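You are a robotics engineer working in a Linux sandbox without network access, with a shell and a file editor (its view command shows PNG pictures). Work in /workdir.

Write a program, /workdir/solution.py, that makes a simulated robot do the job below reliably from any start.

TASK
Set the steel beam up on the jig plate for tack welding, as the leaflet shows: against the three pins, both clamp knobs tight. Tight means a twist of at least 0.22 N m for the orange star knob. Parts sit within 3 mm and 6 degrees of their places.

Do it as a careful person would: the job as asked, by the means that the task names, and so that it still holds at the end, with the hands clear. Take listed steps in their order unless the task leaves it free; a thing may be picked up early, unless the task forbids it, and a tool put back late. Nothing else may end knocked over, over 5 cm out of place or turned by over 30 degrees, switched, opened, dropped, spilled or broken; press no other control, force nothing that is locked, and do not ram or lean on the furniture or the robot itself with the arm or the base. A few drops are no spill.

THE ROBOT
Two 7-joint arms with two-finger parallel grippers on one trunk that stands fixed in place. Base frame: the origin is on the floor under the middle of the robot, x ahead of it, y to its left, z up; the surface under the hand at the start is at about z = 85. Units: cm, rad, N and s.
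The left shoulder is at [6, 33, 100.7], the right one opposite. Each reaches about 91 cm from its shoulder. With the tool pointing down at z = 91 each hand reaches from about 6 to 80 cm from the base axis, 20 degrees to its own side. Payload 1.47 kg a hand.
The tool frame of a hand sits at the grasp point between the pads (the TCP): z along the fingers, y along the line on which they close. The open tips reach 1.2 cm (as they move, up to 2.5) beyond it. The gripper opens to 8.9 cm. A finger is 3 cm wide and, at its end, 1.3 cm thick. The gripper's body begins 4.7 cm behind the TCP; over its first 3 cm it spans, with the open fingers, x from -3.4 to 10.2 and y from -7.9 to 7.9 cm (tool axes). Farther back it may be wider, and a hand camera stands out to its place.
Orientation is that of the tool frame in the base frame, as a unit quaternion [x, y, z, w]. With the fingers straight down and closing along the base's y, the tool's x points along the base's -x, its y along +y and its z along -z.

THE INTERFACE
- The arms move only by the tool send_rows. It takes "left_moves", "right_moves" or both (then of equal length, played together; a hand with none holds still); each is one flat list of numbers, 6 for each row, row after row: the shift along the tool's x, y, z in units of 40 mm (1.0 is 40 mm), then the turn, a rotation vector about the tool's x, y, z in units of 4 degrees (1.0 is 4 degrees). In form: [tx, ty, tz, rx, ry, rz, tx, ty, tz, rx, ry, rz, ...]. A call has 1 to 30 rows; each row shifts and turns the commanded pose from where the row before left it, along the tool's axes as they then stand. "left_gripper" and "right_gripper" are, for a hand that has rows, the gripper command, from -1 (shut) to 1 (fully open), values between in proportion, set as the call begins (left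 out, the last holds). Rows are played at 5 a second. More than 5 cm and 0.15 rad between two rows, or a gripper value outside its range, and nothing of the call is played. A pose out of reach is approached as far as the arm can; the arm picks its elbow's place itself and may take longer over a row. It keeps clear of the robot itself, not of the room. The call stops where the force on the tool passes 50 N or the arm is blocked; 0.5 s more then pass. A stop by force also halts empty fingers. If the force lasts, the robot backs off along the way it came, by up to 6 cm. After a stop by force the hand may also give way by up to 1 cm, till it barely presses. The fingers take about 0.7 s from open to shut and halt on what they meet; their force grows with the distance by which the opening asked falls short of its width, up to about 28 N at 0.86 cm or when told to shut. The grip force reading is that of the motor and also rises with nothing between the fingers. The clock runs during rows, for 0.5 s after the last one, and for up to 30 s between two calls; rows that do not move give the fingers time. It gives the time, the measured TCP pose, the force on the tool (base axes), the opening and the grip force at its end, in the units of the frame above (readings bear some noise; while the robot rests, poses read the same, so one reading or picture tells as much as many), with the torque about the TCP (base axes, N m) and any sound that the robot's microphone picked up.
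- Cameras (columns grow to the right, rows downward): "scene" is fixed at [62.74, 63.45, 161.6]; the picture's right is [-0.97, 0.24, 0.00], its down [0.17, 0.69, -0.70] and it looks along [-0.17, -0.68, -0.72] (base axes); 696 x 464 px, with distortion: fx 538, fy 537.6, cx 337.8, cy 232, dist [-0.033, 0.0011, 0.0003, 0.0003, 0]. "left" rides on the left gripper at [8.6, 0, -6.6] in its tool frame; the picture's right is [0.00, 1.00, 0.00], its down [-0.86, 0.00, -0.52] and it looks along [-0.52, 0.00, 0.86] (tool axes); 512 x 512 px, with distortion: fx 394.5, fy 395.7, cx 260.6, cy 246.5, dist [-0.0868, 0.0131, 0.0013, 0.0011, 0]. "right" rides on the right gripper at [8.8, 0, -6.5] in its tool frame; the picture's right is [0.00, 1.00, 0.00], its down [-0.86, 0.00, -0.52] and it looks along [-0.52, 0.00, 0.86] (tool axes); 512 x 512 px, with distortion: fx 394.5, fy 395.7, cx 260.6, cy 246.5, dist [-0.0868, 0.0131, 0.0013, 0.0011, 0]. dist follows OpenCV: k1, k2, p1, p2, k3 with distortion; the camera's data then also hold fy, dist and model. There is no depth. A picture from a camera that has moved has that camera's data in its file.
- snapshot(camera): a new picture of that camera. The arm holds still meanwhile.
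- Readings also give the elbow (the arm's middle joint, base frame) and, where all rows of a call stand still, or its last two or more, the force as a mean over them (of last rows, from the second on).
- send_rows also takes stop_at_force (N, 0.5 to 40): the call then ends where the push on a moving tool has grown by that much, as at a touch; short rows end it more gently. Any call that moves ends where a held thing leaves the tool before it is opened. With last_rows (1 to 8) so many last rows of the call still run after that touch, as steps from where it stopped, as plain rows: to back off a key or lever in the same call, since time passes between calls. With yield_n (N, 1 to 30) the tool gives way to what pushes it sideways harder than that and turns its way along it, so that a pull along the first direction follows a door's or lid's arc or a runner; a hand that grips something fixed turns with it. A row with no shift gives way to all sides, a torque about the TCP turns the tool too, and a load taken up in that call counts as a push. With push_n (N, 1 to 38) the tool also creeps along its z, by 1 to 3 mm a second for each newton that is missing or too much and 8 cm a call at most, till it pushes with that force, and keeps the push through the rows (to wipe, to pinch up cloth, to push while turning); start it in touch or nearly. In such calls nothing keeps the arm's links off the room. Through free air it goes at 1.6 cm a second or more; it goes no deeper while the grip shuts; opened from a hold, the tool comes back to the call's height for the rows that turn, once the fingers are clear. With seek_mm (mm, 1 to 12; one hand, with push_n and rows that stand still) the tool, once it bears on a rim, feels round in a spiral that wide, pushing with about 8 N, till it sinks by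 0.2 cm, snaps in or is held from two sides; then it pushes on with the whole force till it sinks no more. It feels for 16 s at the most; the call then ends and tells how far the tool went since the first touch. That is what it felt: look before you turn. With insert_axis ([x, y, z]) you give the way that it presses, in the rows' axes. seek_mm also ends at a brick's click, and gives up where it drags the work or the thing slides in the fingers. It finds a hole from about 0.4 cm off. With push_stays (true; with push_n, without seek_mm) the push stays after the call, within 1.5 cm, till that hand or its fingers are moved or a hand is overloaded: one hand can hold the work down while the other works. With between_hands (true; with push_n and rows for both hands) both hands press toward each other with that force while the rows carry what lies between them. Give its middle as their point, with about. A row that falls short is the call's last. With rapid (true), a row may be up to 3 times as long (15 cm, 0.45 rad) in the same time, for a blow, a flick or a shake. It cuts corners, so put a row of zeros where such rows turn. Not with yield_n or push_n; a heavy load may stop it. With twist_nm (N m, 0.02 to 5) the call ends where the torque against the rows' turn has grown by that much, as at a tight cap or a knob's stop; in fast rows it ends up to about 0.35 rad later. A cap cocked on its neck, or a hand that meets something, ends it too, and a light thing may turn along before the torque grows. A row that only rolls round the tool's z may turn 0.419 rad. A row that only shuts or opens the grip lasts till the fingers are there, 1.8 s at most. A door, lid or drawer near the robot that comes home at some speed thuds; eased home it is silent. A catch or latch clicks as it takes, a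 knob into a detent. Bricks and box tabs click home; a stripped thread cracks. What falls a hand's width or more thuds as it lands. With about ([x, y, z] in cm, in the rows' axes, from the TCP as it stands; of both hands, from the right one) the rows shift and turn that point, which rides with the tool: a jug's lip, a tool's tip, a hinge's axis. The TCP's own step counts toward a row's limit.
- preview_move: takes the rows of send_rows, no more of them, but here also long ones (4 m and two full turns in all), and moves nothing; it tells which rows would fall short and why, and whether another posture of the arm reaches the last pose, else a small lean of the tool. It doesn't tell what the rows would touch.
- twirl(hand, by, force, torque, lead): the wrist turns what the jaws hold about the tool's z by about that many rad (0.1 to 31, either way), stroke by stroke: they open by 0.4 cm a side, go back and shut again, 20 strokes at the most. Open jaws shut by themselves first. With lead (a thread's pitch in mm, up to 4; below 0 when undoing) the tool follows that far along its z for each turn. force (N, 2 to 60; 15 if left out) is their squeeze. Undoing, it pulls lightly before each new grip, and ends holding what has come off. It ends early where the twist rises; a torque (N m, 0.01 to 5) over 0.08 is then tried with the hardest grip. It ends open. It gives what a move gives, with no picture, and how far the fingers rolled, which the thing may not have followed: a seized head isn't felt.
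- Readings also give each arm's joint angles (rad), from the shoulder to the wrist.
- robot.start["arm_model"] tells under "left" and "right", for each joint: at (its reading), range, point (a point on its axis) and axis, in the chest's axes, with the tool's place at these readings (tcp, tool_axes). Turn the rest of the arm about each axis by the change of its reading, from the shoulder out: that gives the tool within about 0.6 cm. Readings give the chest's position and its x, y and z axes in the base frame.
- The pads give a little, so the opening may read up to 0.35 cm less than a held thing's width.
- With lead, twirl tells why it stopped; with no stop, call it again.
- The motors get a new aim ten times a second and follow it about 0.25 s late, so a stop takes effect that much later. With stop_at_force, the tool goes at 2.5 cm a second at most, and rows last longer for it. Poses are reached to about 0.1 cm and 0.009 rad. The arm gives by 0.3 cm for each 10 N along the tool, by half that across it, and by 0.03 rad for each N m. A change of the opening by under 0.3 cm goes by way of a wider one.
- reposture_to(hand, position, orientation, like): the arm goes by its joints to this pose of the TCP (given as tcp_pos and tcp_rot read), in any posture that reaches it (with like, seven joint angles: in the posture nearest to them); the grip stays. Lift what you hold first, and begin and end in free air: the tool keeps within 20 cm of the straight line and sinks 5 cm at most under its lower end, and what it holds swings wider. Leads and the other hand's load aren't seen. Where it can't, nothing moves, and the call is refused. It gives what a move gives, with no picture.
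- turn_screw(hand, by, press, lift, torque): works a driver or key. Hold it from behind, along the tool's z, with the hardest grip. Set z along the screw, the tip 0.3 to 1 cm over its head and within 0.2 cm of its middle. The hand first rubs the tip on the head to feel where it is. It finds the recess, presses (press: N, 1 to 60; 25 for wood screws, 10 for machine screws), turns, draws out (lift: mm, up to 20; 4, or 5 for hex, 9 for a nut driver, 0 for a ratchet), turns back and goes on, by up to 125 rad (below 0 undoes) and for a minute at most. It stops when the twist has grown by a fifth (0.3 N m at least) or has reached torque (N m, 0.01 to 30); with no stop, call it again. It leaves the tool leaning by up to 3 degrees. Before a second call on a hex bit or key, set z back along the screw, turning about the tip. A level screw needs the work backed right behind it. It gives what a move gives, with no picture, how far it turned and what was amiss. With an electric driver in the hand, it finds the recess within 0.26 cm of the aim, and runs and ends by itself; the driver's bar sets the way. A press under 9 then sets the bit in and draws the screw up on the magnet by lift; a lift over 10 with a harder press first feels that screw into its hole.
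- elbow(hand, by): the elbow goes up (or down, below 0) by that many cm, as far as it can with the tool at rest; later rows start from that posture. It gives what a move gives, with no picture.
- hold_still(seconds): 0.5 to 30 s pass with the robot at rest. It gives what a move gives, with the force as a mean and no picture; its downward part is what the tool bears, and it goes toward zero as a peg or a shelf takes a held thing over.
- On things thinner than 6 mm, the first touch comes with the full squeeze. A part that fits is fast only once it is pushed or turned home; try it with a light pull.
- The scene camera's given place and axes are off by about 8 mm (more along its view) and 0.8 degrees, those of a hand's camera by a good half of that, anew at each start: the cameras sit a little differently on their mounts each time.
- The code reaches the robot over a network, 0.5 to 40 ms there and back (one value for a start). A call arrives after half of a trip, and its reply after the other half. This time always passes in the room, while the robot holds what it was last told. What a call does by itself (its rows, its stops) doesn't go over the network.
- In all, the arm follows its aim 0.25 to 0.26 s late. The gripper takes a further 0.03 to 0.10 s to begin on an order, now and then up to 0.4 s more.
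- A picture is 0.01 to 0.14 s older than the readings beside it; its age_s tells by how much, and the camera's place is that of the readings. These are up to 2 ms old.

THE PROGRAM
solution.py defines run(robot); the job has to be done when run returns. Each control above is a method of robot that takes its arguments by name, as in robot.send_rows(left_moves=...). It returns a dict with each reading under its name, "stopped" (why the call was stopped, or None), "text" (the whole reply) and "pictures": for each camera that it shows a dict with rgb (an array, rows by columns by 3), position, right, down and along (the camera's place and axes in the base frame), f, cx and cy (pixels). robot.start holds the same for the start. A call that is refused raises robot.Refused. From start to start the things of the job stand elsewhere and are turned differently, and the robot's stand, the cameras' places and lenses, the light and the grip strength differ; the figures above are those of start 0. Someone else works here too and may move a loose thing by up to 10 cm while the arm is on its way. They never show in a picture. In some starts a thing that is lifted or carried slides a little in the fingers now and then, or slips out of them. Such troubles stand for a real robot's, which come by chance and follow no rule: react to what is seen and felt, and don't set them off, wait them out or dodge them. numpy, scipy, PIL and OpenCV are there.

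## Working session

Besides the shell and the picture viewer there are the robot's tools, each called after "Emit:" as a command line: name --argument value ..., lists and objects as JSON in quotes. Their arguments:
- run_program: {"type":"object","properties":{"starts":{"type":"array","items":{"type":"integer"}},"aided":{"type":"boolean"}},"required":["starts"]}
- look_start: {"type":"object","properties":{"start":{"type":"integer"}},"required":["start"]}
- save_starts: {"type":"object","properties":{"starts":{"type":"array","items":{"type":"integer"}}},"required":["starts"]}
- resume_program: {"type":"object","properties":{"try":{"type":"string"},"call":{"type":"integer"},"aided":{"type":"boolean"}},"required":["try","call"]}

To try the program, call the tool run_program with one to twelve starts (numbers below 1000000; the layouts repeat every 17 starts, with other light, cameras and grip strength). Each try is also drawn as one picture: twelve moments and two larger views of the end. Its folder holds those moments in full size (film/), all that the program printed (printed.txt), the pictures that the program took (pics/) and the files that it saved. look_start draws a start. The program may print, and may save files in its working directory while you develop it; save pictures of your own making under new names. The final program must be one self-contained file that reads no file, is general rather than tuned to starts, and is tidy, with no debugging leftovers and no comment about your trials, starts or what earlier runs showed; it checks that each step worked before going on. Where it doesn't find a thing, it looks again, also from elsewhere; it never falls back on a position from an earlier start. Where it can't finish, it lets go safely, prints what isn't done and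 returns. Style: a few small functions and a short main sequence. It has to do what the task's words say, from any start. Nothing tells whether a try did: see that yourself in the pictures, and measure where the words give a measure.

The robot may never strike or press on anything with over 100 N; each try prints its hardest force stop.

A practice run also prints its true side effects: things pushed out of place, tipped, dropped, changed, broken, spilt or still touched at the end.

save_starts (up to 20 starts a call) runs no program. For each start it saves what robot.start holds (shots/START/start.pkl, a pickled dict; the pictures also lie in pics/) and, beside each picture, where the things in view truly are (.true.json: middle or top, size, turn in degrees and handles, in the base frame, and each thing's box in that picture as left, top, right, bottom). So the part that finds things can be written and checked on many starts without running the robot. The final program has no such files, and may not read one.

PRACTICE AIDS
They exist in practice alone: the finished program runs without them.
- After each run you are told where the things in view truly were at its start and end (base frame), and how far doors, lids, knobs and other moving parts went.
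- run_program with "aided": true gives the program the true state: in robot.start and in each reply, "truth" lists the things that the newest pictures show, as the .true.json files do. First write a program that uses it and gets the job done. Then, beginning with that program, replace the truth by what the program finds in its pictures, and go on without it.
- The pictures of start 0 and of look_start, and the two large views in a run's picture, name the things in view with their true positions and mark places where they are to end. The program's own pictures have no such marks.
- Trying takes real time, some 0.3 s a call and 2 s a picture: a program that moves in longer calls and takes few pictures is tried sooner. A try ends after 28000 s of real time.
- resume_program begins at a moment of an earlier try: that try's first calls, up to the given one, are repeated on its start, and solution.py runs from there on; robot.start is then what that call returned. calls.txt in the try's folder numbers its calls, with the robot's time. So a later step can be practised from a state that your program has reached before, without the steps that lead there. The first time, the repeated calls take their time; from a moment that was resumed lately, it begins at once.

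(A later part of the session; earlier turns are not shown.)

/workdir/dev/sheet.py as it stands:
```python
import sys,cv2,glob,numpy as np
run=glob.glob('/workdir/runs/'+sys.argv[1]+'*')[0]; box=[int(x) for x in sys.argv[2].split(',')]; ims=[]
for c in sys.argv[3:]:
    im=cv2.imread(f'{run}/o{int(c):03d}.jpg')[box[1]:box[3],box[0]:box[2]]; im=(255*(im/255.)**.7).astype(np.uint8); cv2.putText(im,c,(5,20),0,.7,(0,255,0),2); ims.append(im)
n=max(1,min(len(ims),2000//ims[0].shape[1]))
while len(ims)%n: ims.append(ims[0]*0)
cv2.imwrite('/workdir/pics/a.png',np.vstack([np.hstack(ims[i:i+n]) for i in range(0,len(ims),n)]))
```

Emit:
run_program --starts '[39,34,35,45]'

```text
start 39: the program ran to its end; ended at 1242 s after 627 calls; force stops 1, the hardest at 50 N; side effects: none; picture: runs/021_start39/film.png
truly, at the start (base frame, cm): jig plate middle [78.0, 17.1, 87.8], turned 133.0 degrees; black locating pin middle [62.9, 8.5, 87.8], turned -135.0 degrees; black locating pin middle [59.0, 4.5, 87.8], turned -135.0 degrees; black locating pin middle [55.0, 0.6, 87.8], turned -135.0 degrees; wide flange middle [73.5, -12.0, 88.2], turned -135.0 degrees; notched web middle [68.7, -7.2, 88.2], turned -135.0 degrees; blued gusset middle [63.6, -21.2, 87.6], turned -45.0 degrees; blued gusset middle [60.1, -24.7, 87.6], turned -45.0 degrees; narrow flange middle [65.3, -3.7, 88.2], turned -135.0 degrees; silver heel post middle [66.8, 4.6, 87.7], turned -135.0 degrees; gold clamp strap middle [55.5, -13.1, 88.2], turned -135.0 degrees; silver heel post middle [62.9, 0.6, 87.7], turned -135.0 degrees; gold clamp strap middle [52.0, -16.6, 88.2], turned -135.0 degrees; orange star knob middle [50.1, -4.8, 88.3], turned -135.0 degrees; orange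 star knob middle [45.3, -9.6, 88.3], turned -135.0 degrees; jig parts board middle [61.9, -8.8, 86.7], turned -135.0 degrees
truly, at the end (base frame, cm): jig plate middle [76.4, 16.1, 87.8], turned 134.0 degrees; black locating pin middle [74.4, 7.3, 87.7], turned 164.0 degrees; black locating pin middle [67.5, 14.5, 87.7], turned -125.0 degrees; black locating pin middle [81.5, 7.1, 87.7], turned -122.0 degrees; wide flange middle [74.0, 13.6, 87.2], turned 134.0 degrees; notched web middle [74.0, 13.6, 89.7], turned 134.0 degrees; blued gusset middle [79.2, 8.3, 89.7], turned 44.0 degrees; blued gusset middle [68.8, 18.9, 89.7], turned 44.0 degrees; narrow flange middle [74.0, 13.6, 92.2], turned 134.0 degrees; silver heel post middle [85.3, 17.6, 87.6], turned -123.0 degrees; gold clamp strap middle [82.3, 14.8, 88.7], turned 133.0 degrees; silver heel post middle [78.4, 24.9, 87.6], turned -104.0 degrees; gold clamp strap middle [75.5, 22.1, 88.7], turned 133.0 degrees; orange star knob middle [81.7, 14.2, 91.2], turned 143.0 degrees; orange star knob middle [74.8, 21.4, 91.2], turned 43.0 degrees
solution.py:1483: RuntimeWarning: Mean of empty slice.
  change = norm(view.project(seen.corners) - view.project(part.corners), axis=1)[view.shows(part.corners)].mean()
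  ret = ret.dtype.type(ret / rcount)
The beam is set up against the pins and both knobs are tight.
end t 1242.00 calls 627 real 2189.95 cpu 134.50

start 34: the program ran to its end; ended at 1742 s after 641 calls; force stops 0; side effects: jig knob0 is still touched; picture: runs/021_start34/film.png
truly, at the start (base frame, cm): jig plate middle [67.2, 10.6, 87.8], turned -135.0 degrees; black locating pin middle [45.3, 5.0, 87.8], turned -135.0 degrees; black locating pin middle [41.3, 1.0, 87.8], turned -135.0 degrees; black locating pin middle [37.3, -3.0, 87.8], turned -135.0 degrees; wide flange middle [55.9, -15.5, 88.2], turned -135.0 degrees; notched web middle [51.1, -10.7, 88.2], turned -135.0 degrees; blued gusset middle [46.0, -24.7, 87.6], turned -45.0 degrees; blued gusset middle [42.4, -28.3, 87.6], turned -45.0 degrees; narrow flange middle [47.6, -7.3, 88.2], turned -135.0 degrees; silver heel post middle [49.1, 1.1, 87.7], turned -135.0 degrees; gold clamp strap middle [37.9, -16.6, 88.2], turned -135.0 degrees; silver heel post middle [67.4, -8.2, 87.1], turned 63.0 degrees; gold clamp strap middle [34.3, -20.2, 88.2], turned -135.0 degrees; orange star knob middle [38.5, -9.4, 88.3], turned -109.0 degrees; orange star knob middle [27.6, -13.1, 88.3], turned -135.0 degrees; jig parts board middle [44.2, -12.4, 86.7], turned -135.0 degrees
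truly, at the end (base frame, cm): jig plate middle [67.2, 10.6, 87.8], turned -135.0 degrees; black locating pin middle [76.0, 8.8, 87.7], turned -152.0 degrees; black locating pin middle [69.0, 1.8, 87.7], turned -124.0 degrees; black locating pin middle [76.0, 15.9, 87.7], turned -121.0 degrees; wide flange middle [69.7, 8.2, 87.2], turned -135.0 degrees; notched web middle [69.7, 8.2, 89.7], turned 45.0 degrees; blued gusset middle [74.9, 13.4, 89.7], turned -45.0 degrees; blued gusset middle [64.5, 2.9, 89.7], turned -45.0 degrees; narrow flange middle [69.7, 8.2, 92.2], turned -135.0 degrees; silver heel post middle [65.4, 19.4, 87.6], turned 169.0 degrees; gold clamp strap middle [68.3, 16.5, 88.7], turned -135.0 degrees; silver heel post middle [58.3, 12.4, 87.6], turned 78.0 degrees; gold clamp strap middle [61.1, 9.5, 88.7], turned -135.0 degrees; orange star knob middle [69.3, 15.9, 91.9], turned -60.0 degrees; orange star knob middle [27.6, -13.1, 88.3], turned -135.0 degrees; jig leaflet middle [75.6, -19.1, 98.3], turned -135.0 degrees
truly, parts that move: teaching monitor turns from -8 (shut) to 3 (open) degrees: 0 at the start, 0 to 0 on the way, 0 at the end
Trying again: the wide flange slipped from the fingers.
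Trying again: the web slipped from the fingers.
Trying again: the fingers met something beside the web.
Trying again: the gusset slipped from the fingers.
Trying again: the heel post slipped from the fingers.
Trying again: the clamp strap slipped from the fingers.
Trying again: the clamp strap slipped from the fingers.
Trying again: the star knob is not where it was.
test done
end t 1742.30 calls 641 real 2487.82 cpu 713.38

start 35: the program ran to its end; ended at 821 s after 371 calls; force stops 0; side effects: jig knob0 is still touched; picture: runs/021_start35/film.png
truly, at the start (base frame, cm): jig plate middle [69.1, 24.7, 87.8], turned 106.0 degrees; black locating pin middle [48.8, 15.6, 87.8], turned -135.0 degrees; black locating pin middle [44.8, 11.6, 87.8], turned -135.0 degrees; black locating pin middle [40.9, 7.6, 87.8], turned -135.0 degrees; wide flange middle [59.4, -4.9, 88.2], turned -135.0 degrees; notched web middle [54.6, -0.1, 88.2], turned -135.0 degrees; blued gusset middle [49.5, -14.1, 87.6], turned -45.0 degrees; blued gusset middle [46.0, -17.7, 87.6], turned -45.0 degrees; narrow flange middle [51.1, 3.3, 88.2], turned -135.0 degrees; silver heel post middle [52.7, 11.7, 87.7], turned -135.0 degrees; gold clamp strap middle [41.4, -6.0, 88.2], turned -135.0 degrees; silver heel post middle [48.7, 7.7, 87.7], turned -135.0 degrees; gold clamp strap middle [37.9, -9.6, 88.2], turned -135.0 degrees; orange star knob middle [35.9, 2.3, 88.3], turned -135.0 degrees; orange star knob middle [32.5, -2.5, 88.3], turned -167.0 degrees; jig parts board middle [47.7, -1.8, 86.7], turned -135.0 degrees
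truly, at the end (base frame, cm): jig plate middle [69.1, 24.7, 87.8], turned 106.0 degrees; black locating pin middle [63.2, 17.8, 87.7], turned -131.0 degrees; black locating pin middle [60.5, 27.4, 87.7], turned -130.0 degrees; black locating pin middle [69.4, 14.4, 87.7], turned -119.0 degrees; wide flange middle [65.7, 23.7, 87.2], turned -74.0 degrees; notched web middle [65.8, 23.6, 89.7], turned -74.0 degrees; blued gusset middle [67.8, 16.5, 89.7], turned 16.0 degrees; blued gusset middle [63.7, 30.8, 89.7], turned 16.0 degrees; narrow flange middle [65.8, 23.6, 92.2], turned -74.0 degrees; silver heel post middle [77.7, 22.0, 87.6], turned -119.0 degrees; gold clamp strap middle [73.8, 20.8, 88.7], turned 108.0 degrees; silver heel post middle [74.9, 31.6, 87.6], turned -103.0 degrees; gold clamp strap middle [71.1, 30.4, 88.7], turned 106.0 degrees; orange star knob middle [72.9, 20.6, 91.9], turned 31.0 degrees; orange star knob middle [32.5, -2.5, 88.3], turned -167.0 degrees; jig leaflet middle [79.2, -8.4, 98.3], turned -135.0 degrees
truly, parts that move: teaching monitor turns from -8 (shut) to 3 (open) degrees: 0 at the start, 0 to 0 on the way, 0 at the end
Trying again: the gusset slipped from the fingers.
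Trying again: the star knob slipped from the fingers.
Trying again: the star knob does not lie as it should.
test done
end t 820.50 calls 371 real 1175.81 cpu 216.93

start 45: the program ran to its end; ended at 508 s after 205 calls; force stops 0; side effects: none; picture: runs/021_start45/film.png
truly, at the start (base frame, cm): jig plate middle [63.6, 14.2, 87.8], turned -46.0 degrees; black locating pin middle [45.3, 5.0, 87.8], turned -135.0 degrees; black locating pin middle [41.3, 1.0, 87.8], turned -135.0 degrees; black locating pin middle [37.3, -3.0, 87.8], turned -135.0 degrees; wide flange middle [55.9, -15.5, 88.2], turned -135.0 degrees; notched web middle [51.1, -10.7, 88.2], turned -135.0 degrees; blued gusset middle [46.0, -24.7, 87.6], turned -45.0 degrees; blued gusset middle [42.4, -28.3, 87.6], turned -45.0 degrees; narrow flange middle [47.6, -7.3, 88.2], turned -135.0 degrees; silver heel post middle [70.9, -2.7, 87.1], turned -51.0 degrees; gold clamp strap middle [37.9, -16.6, 88.2], turned -135.0 degrees; silver heel post middle [45.2, -2.9, 87.7], turned -135.0 degrees; gold clamp strap middle [34.3, -20.2, 88.2], turned -135.0 degrees; orange star knob middle [39.5, -7.3, 88.3], turned -151.0 degrees; orange star knob middle [29.4, -10.5, 88.3], turned 174.0 degrees; jig parts board middle [44.2, -12.4, 86.7], turned -135.0 degrees
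truly, at the end (base frame, cm): jig plate middle [63.6, 14.2, 87.8], turned -46.0 degrees; black locating pin middle [65.5, 23.0, 87.7], turned -106.0 degrees; black locating pin middle [36.3, -10.3, 89.2], turned -154.0 degrees; black locating pin middle [37.4, -2.9, 87.8], turned -134.0 degrees; wide flange middle [55.9, -15.5, 88.2], turned -135.0 degrees; notched web middle [51.1, -10.7, 88.2], turned -135.0 degrees; blued gusset middle [46.0, -24.7, 87.6], turned -45.0 degrees; blued gusset middle [42.4, -28.3, 87.6], turned -45.0 degrees; narrow flange middle [47.6, -7.3, 88.2], turned -135.0 degrees; silver heel post middle [70.9, -2.7, 87.1], turned -51.0 degrees; gold clamp strap middle [37.9, -16.6, 88.2], turned -135.0 degrees; silver heel post middle [45.2, -2.9, 87.7], turned -129.0 degrees; gold clamp strap middle [34.3, -20.2, 88.2], turned -135.0 degrees; orange star knob middle [35.0, -4.0, 88.6], turned -109.0 degrees; orange star knob middle [29.4, -10.5, 88.3], turned 174.0 degrees
truly, parts that move: teaching monitor turns from -8 (shut) to 3 (open) degrees: 0 at the start, 0 to 0 on the way, 0 at the end
Trying again: the left hand did not get where it was going.
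Trying again: the fingers met something beside the locating pin.
Trying again: the fingers met something beside the locating pin.
Trying again: the fingers met something beside the locating pin.
Trying again: the fingers met something beside the locating pin.
Trying again: the fingers met something beside the locating pin.
Trying again: the fingers met something beside the locating pin.
Trying again: the fingers met something beside the locating pin.
Trying again: the fingers met something beside the locating pin.
Stopped: the locating pin could not be set in. Not set in: locating pin, locating pin, wide flange, web, gusset, gusset, heel post, heel post, clamp strap, clamp strap, narrow flange, star knob, star knob.
end t 508.00 calls 205 real 705.18 cpu 162.76
```

```bash
cd /workdir/dev; ./lg 021_start45 | sed -n '/step 1 /,$p' | grep -v '^relocate\|^jig' | head -34 | cut -c1-170; ./lg 021_start45 '=== step 1 ' 'PRINT' 250 | head -14
```

```text
=== step 1 locating pin call 53 t 158.30 cpu 81.85
plan locating pin left 0.09 width 2.46 final [ 41.28   0.98  90.07   0.     0.   117.19] NoneType
take locating pin [-0.02 -0.06  0.  ] 0.86
gripped [-0.03 -0.06  0.03] 2.48 [0.6 0.  0.1] False
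FORCED locating pin [68.12 13.78 90.26]
PRINT Trying again: the left hand did not get where it was going.
lay down [ 4.02 -6.97  1.4 ] [ 36.43 -10.29  91.44   0.     0.   114.87]
load [-0.1   0.02  1.64] [-0.02  2.75 -0.  ] px 27.97 0.14 0.57
lower [-0.1   0.   -0.17] [-0.3  0.5 -0.5] True
candidates locating pin ((0.88 [ 36.33 -10.37  89.17]) (0.87 [ 36.33 -10.38  89.17]))
examine locating pin [ 36.32 -10.38  89.13] tilt 1.35 (0.84 0.78 0.78) True
=== step 1 locating pin call 92 t 254.20 cpu 111.19
plan locating pin left 0.27 width 2.46 final [ 37.31  -3.    90.07   0.     0.   138.93] NoneType
take locating pin [ 0.01 -0.04  0.  ] 0.74
PRINT Trying again: the fingers met something beside the locating pin.
=== step 1 locating pin call 106 t 284.00 cpu 117.48
plan locating pin left 0.96 width 2.46 final [ 37.33  -3.14  90.25   7.    -0.   139.06] NoneType
take locating pin [ 0.03 -0.02  0.  ] 0.65
PRINT Trying again: the fingers met something beside the locating pin.
=== step 1 locating pin call 120 t 313.90 cpu 123.24
plan locating pin left 0.57 width 2.46 final [ 37.37  -2.97  90.07   0.     0.   138.87] NoneType
take locating pin [ 0.01 -0.04  0.  ] 0.71
PRINT Trying again: the fingers met something beside the locating pin.
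=== step 1 locating pin call 137 t 352.20 cpu 130.67
plan locating pin left 2.32 width 2.46 final [ 37.39  -2.34  90.46 -20.     0.01 138.35] NoneType
take locating pin [ 0.   -0.08  0.  ] 0.76
PRINT Trying again: the fingers met something beside the locating pin.
=== step 1 locating pin call 151 t 384.40 cpu 138.13
plan locating pin left 1.24 width 2.46 final [ 37.43  -3.07  90.25   7.     0.   138.93] NoneType
take locating pin [-0.04 -0.11  0.  ] 0.71
PRINT Trying again: the fingers met something beside the locating pin.
=== step 1 locating pin call 165 t 415.80 cpu 145.59
plan locating pin left 1.04 width 2.46 final [ 37.43  -2.92  90.07   0.     0.   138.77] NoneType
take locating pin [ 0.01 -0.06  0.  ] 0.73
=== step 1 locating pin call 53 t 158.30 cpu 81.85
plan locating pin left 0.09 width 2.46 final [ 41.28   0.98  90.07   0.     0.   117.19] NoneType
travel 11 95.45
#54 t162.7 n12 {'g': -0.17} p[41.16, 0.75, 95.37] F[-0.8, 0.0, 0.6] T[0.0, 0.01, 0.02] w3.62 e130 
follow locating pin [-0.02 -0.06  0.  ] 0.00 0.86
take locating pin [-0.02 -0.06  0.  ] 0.86
#56 t165.8 n10 {'stop_at_force': 8} p[41.29, 1.06, 89.87] F[-0.9, 0.0, -0.7] T[-0.03, 0.03, 0.02] w3.62 e129 
#57 t166.5 n1 {} p[41.25, 0.84, 90.18] F[-0.8, 0.0, 0.1] T[0.05, 0.04, -0.03] w3.62 e129 
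#58 t167.3 n1 {} p[41.33, 0.93, 90.04] F[0.1, -0.6, 0.7] T[-0.02, 0.03, 0.0] w3.62 e129 
#59 t168.4 n1 {'g': -1.0} p[41.33, 0.93, 90.05] F[0.6, 0.0, 0.1] T[0.03, 0.04, 0.01] w2.48 e129 
gripped [-0.03 -0.06  0.03] 2.48 [0.6 0.  0.1] False
#60 t169.8 n4 {'stop_at_force': 25} p[41.27, 0.93, 92.05] F[0.2, 0.0, -0.9] T[0.0, 0.0, -0.02] w2.48 e130 
travel 20 94.31
#61 t174.6 n18 {} p[68.11, 13.8, 92.51] F[-0.4, 0.3, -0.9] T[-0.04, 0.01, -0.01] w2.44 e119 
```

```bash
cd /workdir/dev; ./lg 021_start34 | sed -n '/step 3 /,$p' | grep -v '^relocate\|^jig\|^lined\|^lower\|^slide\|^load\|^take\|^push' | cut -c1-150
```

```text
=== step 3 wide flange call 75 t 193.70 cpu 83.85
plan wide flange left 0.86 width 5.60 final [ 55.82 -15.57  90.12  -0.    -0.   269.04] NoneType
gripped [-0.05  0.09  0.04] 5.58 [ 0.1 -0.4 -0.9] False
PRINT Trying again: the wide flange slipped from the fingers.
=== step 3 wide flange call 91 t 229.90 cpu 91.01
plan wide flange left 1.35 width 5.60 final [ 55.87 -15.63  90.12  -0.    -0.   269.33] NoneType
gripped [ 0.06 -0.06  0.03] 5.61 [1.9 0.2 0.6] False
confirm wide flange [ 0.02 -0.01 -0.11] [ 0.2  -0.77 -0.12] 0.93
=== step 4 web call 108 t 257.60 cpu 93.66
plan web left 0.12 width 0.60 final [ 51.05 -10.78  90.28  -0.    -0.   268.95] NoneType
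gripped [ 0.04 -0.08 -0.02] 0.60 [-0.5 -1.  -0.4] False
FORCED web [67.73  6.22 93.15]
PRINT Trying again: the web slipped from the fingers.
candidates web ((0.67 [67.83  6.35 87.83]) (0.60 [67.81  6.4  87.94]))
examine web [67.8   6.36 87.82] tilt 90.00 (0.64 0.64 0.65) True
=== step 4 web call 140 t 353.50 cpu 140.76
plan web left 19.93 width 5.45  [69.94  8.23 89.74  0.    0.   62.17] ndarray
gripped [-0.04  0.03 -0.03] 5.49 [-0.8  0.9 -0.3] False
lay down [-7.19 10.04  1.2 ] [ 52.75 -13.94  90.17   0.    -0.   254.94]
examine web [ 55.45 -12.47  88.22] tilt 90.00 (0.64 0.62 0.62) True
plan web right 12.28 width 5.45  [ 58.37 -10.83  90.08  -7.39  13.06 186.54] Handover
gripped [0.06 0.04 0.  ] 5.48 [0.1 0.  0.4] False
handover [ 44.95 -10.5  108.04  45.85 -13.42 141.57] [ 42.37  -6.18 107.62 -52.42 -23.2  208.7 ]
PRINT Trying again: the fingers met something beside the web.
lay down [-6.84  9.36  1.2 ] [ 58.37 -11.17  90.06  -3.84  14.5  172.2 ]
candidates web ((0.63 [ 43.94 -13.91  88.84]) (0.63 [ 43.94 -13.92  88.83]))
examine web [ 43.95 -13.92  88.88] tilt 96.45 (0.61 0.29 0.29) True
=== step 4 web call 191 t 515.90 cpu 205.55
plan web right 13.96 width 5.45  [ 47.32 -15.17  90.22  13.05  20.42 319.94] Handover
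gripped [-0.06 -0.03 -0.08] 5.50 [-0.9 -0.2 -0.7] False
handover [ 39.39 -10.32 105.24  45.2  -34.31 171.82] [ 41.68  -6.17 107.11 -52.45 -11.34 213.68]
gripped [ 0.   -0.03  0.08] 0.60 [-0.2 -1.9 -0.5] False
confirm web [ 0.07  0.08 -0.02] [ 0.67 -0.07 -0.13] 0.76
=== step 5 gusset call 227 t 607.80 cpu 218.81
plan gusset left 1.92 width 0.60 final [ 45.5  -24.38  91.49 -10.03  -9.77 189.68] NoneType
gripped [-0.04  0.06 -0.  ] 0.63 [0.3 1.  0.3] False
FORCED gusset [ 55.65 -11.73  91.47]
PRINT Trying again: the gusset slipped from the fingers.
candidates gusset ((0.59 [ 55.78 -11.69  89.24]) (0.49 [ 57.09 -22.04  88.06]))
examine gusset [ 55.79 -11.67  89.22] tilt 0.00 (0.46 0.49) True
examine gusset [ 56.78 -22.2   88.06] tilt 109.55 (0.23) True
examine gusset [ 61.52 -20.03  90.06] tilt 0.00 (0.46 0.46) True
examine gusset [ 57.58 -21.75  89.92] tilt 71.93 (0.25) True
candidates gusset ((0.59 [ 55.78 -11.63  89.23]) (0.39 [ 58.57 -20.15  88.8 ]))
examine gusset [ 55.77 -11.67  89.22] tilt 0.00 (0.50 0.48) True
candidates gusset ((0.56 [ 55.83 -11.64  89.15]) (0.48 [50.58 -9.08 90.49]))
examine gusset [ 55.79 -11.67  89.22] tilt 0.00 (0.51 0.49) True
examine gusset [49.58 -9.26 90.34] tilt 86.15 (0.26) True
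examine gusset [ 61.31 -17.69  87.58] tilt 85.95 (0.17) True
examine gusset [ 61.33 -18.46  88.09] tilt 115.03 (0.27) True
candidates gusset ((0.73 [ 55.7  -11.53  89.31]) (0.59 [60.52 -4.44 88.78]))
examine gusset [ 55.77 -11.69  89.22] tilt 0.00 (0.51 0.49) True
examine gusset [60.5  -5.1  88.75] tilt 73.69 (0.41) True
candidates gusset ((0.35 [49.82 -6.19 89.61]) (0.34 [ 49.23 -11.24  89.01]))
candidates gusset ((0.39 [78.64 -1.19 89.55]) (0.38 [74.46 -4.3  87.56]))
candidates gusset ((0.79 [73.65  5.7  91.15]) (0.69 [76.01  7.59 91.  ]))
examine gusset [73.62  4.9  91.13] tilt 74.83 (0.17) True
examine gusset [76.48  7.78 90.33] tilt 71.20 (0.17) True
examine gusset [68.67  5.01 92.83] tilt 74.51 (0.26) True
examine gusset [68.65  3.39 92.44] tilt 118.48 (0.14) True
=== step 5 gusset call 363 t 1093.00 cpu 495.48
plan gusset left 2.26 width 0.60 final [ 55.41 -11.28  93.09 -10.03  -9.77 176.11] NoneType
gripped [-0.03  0.01  0.05] 0.61 [-0.3  0.8 -0.1] False
confirm gusset [-0.01  0.02 -0.01] [-0.01 -0.14 -0.27] 0.83
=== step 6 gusset call 382 t 1118.50 cpu 498.21
plan gusset left 0.84 width 0.60 final [ 42.16 -28.13  91.36  -5.03  -4.87 193.45] NoneType
gripped [-0.05  0.07  0.05] 0.63 [ 0.4  0.  -0.8] False
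confirm gusset [ 0.08  0.04 -0.01] [ 0.88 -0.22 -0.62] 0.82
=== step 7 heel post call 400 t 1145.10 cpu 500.60
plan heel post left 0.02 width 2.30 final [ 49.15   1.06  89.8   -0.     0.   156.37] NoneType
gripped [-0.08 -0.01  0.01] 2.28 [ 0.  -0.5  0.2] False
PRINT Trying again: the heel post slipped from the fingers.
candidates heel post ((0.30 [63.29 18.92 87.71]) (0.28 [62.42 18.6  88.14]))
candidates heel post ((0.38 [68.25  4.67 91.96]) (0.32 [62.53 17.81 86.92]))
candidates heel post ((0.30 [71.49 -7.04 85.97]) (0.28 [68.71 -6.16 89.12]))
candidates heel post ((0.55 [62.8  18.91 88.11]) (0.42 [62.42 18.68 87.85]))
examine heel post [62.74 18.92 88.05] tilt 90.00 (0.57 0.55) True
=== step 7 heel post call 454 t 1313.20 cpu 578.80
plan heel post left 11.15 width 2.30 final [ 63.86  19.82  89.99 -18.77  23.4  231.55] ndarray
gripped [ 0.03  0.   -0.03] 2.29 [0.5 0.6 0.9] False
lay down [2.44 5.46 1.4 ] [ 44.34 -17.96  90.58  -0.14 -60.   232.9 ]
examine heel post [ 46.38 -17.79  89.09] tilt 0.00 (0.77 0.76 0.76) True
plan heel post left 0.86 width 2.30 final [ 46.38 -17.79  91.2   -0.    -0.   111.37] NoneType
gripped [ 0.05 -0.02  0.01] 2.30 [ 0.1 -0.7  0.1] False
confirm heel post [ 0.02 -0.01  0.08] [-0.69 -0.69 -0.  ] 0.78
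=== step 8 heel post call 491 t 1403.40 cpu 607.11
plan heel post left 2.63 width 2.30 final [ 67.4   -7.18  89.62 -26.     0.   123.19] NoneType
gripped [-0.02  0.    0.1 ] 2.28 [-0.3  0.4  0.2] False
confirm heel post [ 0.05  0.01 -0.01] [ 0.1  -0.16  0.  ] 0.61
=== step 9 clamp strap call 505 t 1425.40 cpu 609.96
plan clamp strap left 0.23 width 2.16 final [ 37.87 -16.68  90.4   -0.     0.   192.27] NoneType
gripped [0.02 0.06 0.05] 2.21 [-0.5  2.1  0.2] False
FORCED clamp strap [ 38.38 -16.02  90.69]
PRINT Trying again: the clamp strap slipped from the fingers.
candidates clamp strap ((0.83 [ 38.4  -16.03  88.22]) (0.83 [ 38.4  -16.03  88.22]))
examine clamp strap [ 38.37 -16.01  88.22] tilt 0.00 (0.87 0.85 0.40) True
=== step 9 clamp strap call 537 t 1518.60 cpu 656.24
plan clamp strap left 0.54 width 2.16 final [ 38.43 -16.07  90.4   -0.     0.   191.03] NoneType
gripped [-0.03 -0.01  0.07] 2.21 [0.2 0.7 1.6] False
confirm clamp strap [0.04 0.07 0.02] [ 0.41  0.19 -0.32] 0.69
=== step 10 clamp strap call 550 t 1543.00 cpu 658.96
plan clamp strap left 0.14 width 2.16 final [ 34.34 -20.19  90.4   -0.     0.   196.7 ] NoneType
gripped [-0.03  0.03  0.06] 2.18 [0.7 0.  0. ] False
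FORCED clamp strap [ 37.39 -16.62  90.61]
PRINT Trying again: the clamp strap slipped from the fingers.
=== step 10 clamp strap call 570 t 1583.30 cpu 666.95
plan clamp strap left 2.35 width 2.16 final [ 37.77 -16.99  90.7   10.1    9.69 191.37] NoneType
gripped [-0.02  0.07  0.08] 2.18 [1.1 0.7 0. ] False
confirm clamp strap [ 0.07 -0.11 -0.06] [-0.15 -0.02  0.24] 0.71
=== step 11 narrow flange call 584 t 1608.20 cpu 669.96
plan narrow flange left 0.43 width 2.78 final [ 47.59  -7.29  89.88  -0.    -0.   268.94] NoneType
gripped [-0.02  0.09  0.06] 2.81 [-1.2  0.5  0.1] False
confirm narrow flange [ 0.02  0.03 -0.13] [-0.19 -0.49  0.08] 0.81
=== step 12 star knob call 603 t 1643.40 cpu 678.05
plan star knob left 0.44 width 3.35 final [ 38.52  -9.33  90.    -2.71  -0.64 243.55] NoneType
PRINT Trying again: the star knob is not where it was.
candidates star knob ((0.73 [38.36 -9.66 88.4 ]) (0.70 [38.37 -9.66 88.34]))
examine star knob [38.31 -9.7  88.37] tilt 4.39 (0.63 0.56 0.56) True
=== step 12 star knob call 628 t 1718.20 cpu 709.95
plan star knob left 0.64 width 3.35 final [ 38.31  -9.58  89.99  -4.38   0.29 171.42] NoneType
gripped [ 0.06 -0.02  0.1 ] 3.37 [ 0.3  0.6 -0.1] False
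PRINT test done
end t 1742.30 calls 641 real 2487.82 cpu 713.38
```

```bash
cd /workdir/dev; ./lg 021_start34 '^handover' 'PRINT' 200 | head -9 | cut -c1-200; ls ../runs/021_start34/o1[5-9]*.jpg ../runs/021_start34/o2[0-4]*.jpg | xargs -n1 basename | tr '\n' ' '; ./lg 021_start35 | sed -n '/step 12 /,$p' | grep -v '^relocate\|^jig\|^lined\|^slide\|^push' | cut -c1-150
```

```text
handover [ 44.95 -10.5  108.04  45.85 -13.42 141.57] [ 42.37  -6.18 107.62 -52.42 -23.2  208.7 ]
travel 15 114.64
#164 t427.8 n16 {'g': -0.59} p[39.25, 0.76, 112.63] F[0.3, -0.4, 0.3] T[0.0, -0.02, -0.01] w1.85 e128 
#166 t429.3 n4 {} p[40.85, -2.4, 110.28] F[0.4, -0.2, -0.6] T[0.01, -0.01, -0.02] w1.85 e130 
#167 t431.3 n10 {'stop_at_force': 8} p[41.45, -3.84, 109.2] F[0.5, 2.1, 1.3] T[0.09, 0.01, -0.02] w1.85 e130 stopped in row 6 (left hand): touch
PRINT Trying again: the fingers met something beside the web.
handover [ 39.39 -10.32 105.24  45.2  -34.31 171.82] [ 41.68  -6.17 107.11 -52.45 -11.34 213.68]
travel 19 114.80
#200 t556.2 n26 {'g': -0.59} p[40.4, 0.9, 112.15] F[0.5, -0.7, -0.5] T[0.0, 0.0, 0.0] w1.82 e126 
o156.jpg o165.jpg o191.jpg o201.jpg o213.jpg o215.jpg o227.jpg o229.jpg === step 12 star knob call 290 t 604.50 cpu 146.90
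plan star knob left 0.44 width 3.35 final [35.93  2.31 89.93  0.    0.   90.93] NoneType
take star knob [0.04 0.02 0.  ] 0.56
gripped [-0.03 -0.05 -0.08] 3.30 [0.  0.  0.6] False
FORCED star knob [70.23 19.14 95.15]
PRINT Trying again: the star knob slipped from the fingers.
candidates star knob ((0.73 [70.22 19.25 91.21]) (0.37 [74.63  3.17 86.03]))
examine star knob [70.27 19.27 91.23] tilt 2.55 (0.73 0.64 0.64) True
=== step 12 star knob call 321 t 692.50 cpu 179.24
rough ((-1.24 left 3.40 [71.45 20.11 91.5  -0.    0.   45.5 ]))
take star knob [ 0.03 -0.01  0.  ] 0.59
gripped [ 0.   -0.09  0.03] 3.22 [-1.3 -0.3 -0.8] False
lay down [-2.13  8.51  2.04] [56.64 -5.73 90.58  0.11  0.   56.55]
lower [-0.13  0.1  -1.08] [-1.5 -0.1  0.8] True
examine star knob [55.14 -6.09 89.41] tilt 11.88 (0.39 0.31 0.31) True
PRINT Trying again: the star knob does not lie as it should.
candidates star knob ((0.72 [55.19 -6.13 88.4 ]) (0.71 [55.19 -6.12 88.41]))
examine star knob [55.17 -6.07 88.3 ] tilt 0.00 (0.65 0.66 0.66) True
=== step 12 star knob call 359 t 801.30 cpu 214.39
plan star knob left 2.61 width 3.45 final [ 55.17  -6.07  90.42   0.     0.   224.47] NoneType
take star knob [-0.03 -0.06  0.  ] 0.54
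gripped [-0.05 -0.02  0.01] 3.37 [ 0.   0.5 -0.2] False
load [-0.26  0.01  0.21] [ 0.01 -0.03 -0.  ] px 1.79 0.40 0.73
lower [-0.07 -0.03  0.63] [-0.8 -0.4 -1.3] True
PRINT test done
end t 820.50 calls 371 real 1175.81 cpu 216.93
```

```bash
cd /workdir/dev; python sheet.py 021_start34 150,0,874,800 165 201
```

```text
(no output)
```

View /workdir/pics/a.png

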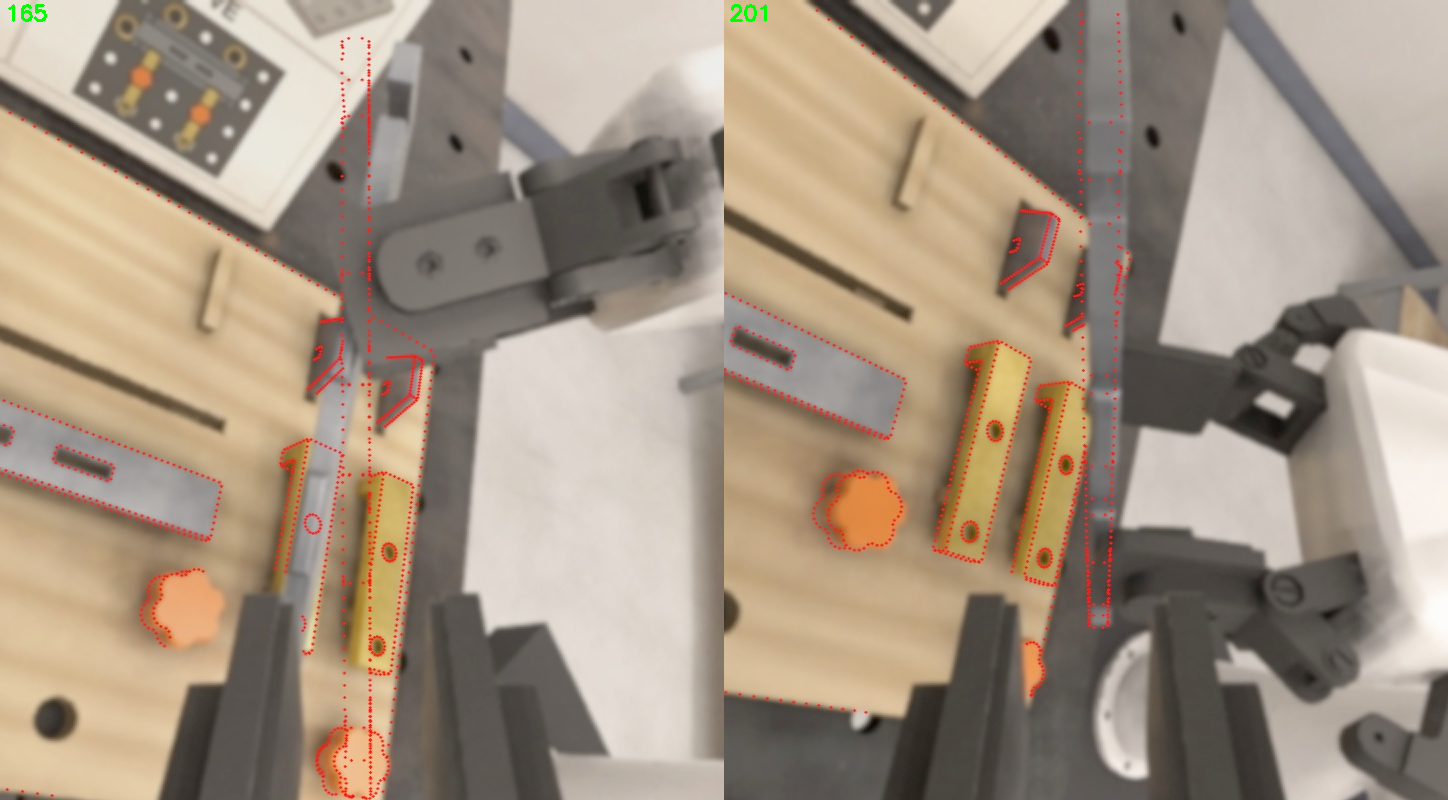

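```bash
cd /workdir/dev; ls; wc -l src/*; cat build.py; cat sub.py; cat lg
```

```text
base.py
build.py
cal0.py
cal15.npy
cal15b.npy
devtail.py
drops.pkl
drops.py
e1.py
e2.py
e3.py
e4.py
force.py
geo.py
lg
m1.py
m2.py
m3.py
ov.py
sheet.py
src
src_v1
src_v2
src_v3
sub.py
t1.py
t10.py
t11.py
t12.py
t13.py
t14.py
t15.py
t16.py
t17.py
t18.py
t19.py
t2.py
t20.py
t21.py
t22.py
t23.py
t24.py
t25.py
t26.py
t27.py
t28.py
t29.py
t3.py
t4.py
t5.py
t6.py
t7.py
t8.py
t9.py
w15.pkl
x1.py
x2.py
x3.py
x4.py
x5.py
xlib.py
  111 src/a_geometry.py
  227 src/b_shapes.py
  251 src/c_vision.py
  162 src/d_arm.py
  372 src/e_bench.py
  262 src/f_grasps.py
  166 src/g_handling.py
   92 src/h_plate.py
  296 src/i_job.py
 1939 total
"""build.py final | build.py dev [stop=N] [resume=runs/NNN_startS:step]"""
import sys,glob,os,pickle,base64,re
os.chdir(os.path.dirname(os.path.abspath(__file__)))
src='\n\n\n'.join(open(f).read().strip('\n') for f in sorted(glob.glob('src/*.py')))+'\n'
opt=dict(a.split('=') for a in sys.argv[2:])
if sys.argv[1]=='final':
    src=''.join(l for l in src.splitlines(True) if not l.rstrip().endswith('#dbg'))
else:
    src+=open('devtail.py').read()+'STOP = %s\nPATIENCE = %s\nCAP = %s\nSTATE = None\n'%(opt.get('stop',99),opt.get('patience',3),opt.get('cap',3000))
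    if 'resume' in opt:
        run,step=opt['resume'].split(':'); run=glob.glob('../runs/'+run+'*')[0]; raw=open(f'{run}/state{int(step):02d}.pkl','rb').read()
        st=pickle.load(open('../shots/0/start.pkl','rb')); st={k:st[k] for k in ('chest position','arm_model')}
        src+='STATE = pickle.loads(base64.b64decode(%r))\nSTATE_START = %r\n'%(base64.b64encode(raw),st); print(run,'call',pickle.loads(raw)['calls'])
    if 'extra' in opt: src+=open(opt['extra']).read()
compile(src,'solution.py','exec'); open('../solution.py','w').write(src); print(len(src.splitlines()),'lines')
def sub(p,*pairs):
    import glob
    p=glob.glob('/workdir/dev/src/'+p+'*')[0] if '.' not in p else p
    s=open(p).read()
    for a,b in zip(pairs[::2],pairs[1::2]):
        assert s.count(a)==1,(p,a,s.count(a)); s=s.replace(a,b)
    open(p,'w').write(s)
def between(p,a,b,new):
    import glob
    p=glob.glob('/workdir/dev/src/'+p+'*')[0] if '.' not in p else p
    s=open(p).read(); i=s.index(a); j=s.index(b,i+1) if b else len(s)
    open(p,'w').write(s[:i]+new+s[j:])
#!/bin/bash
# lg run from to : log with calls ; lg run : notes only
f=$(ls /workdir/runs/$1*/log.txt)
if [ -z "$2" ]; then grep -v '^      #\|^travel\|^follow\|^found' $f | cut -c1-200; else sed -n "/$2/,/${3:-^end t}/p" $f | grep -v ' snapshot ' | sed 's/ J\[[^]]*\]//; s/send_rows //; s/^ *//; s/\(\.[0-9][0-9]\)[0-9][0-9]*/\1/g; s/left_gripper/g/' | cut -c1-${4:-220}; fi
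```

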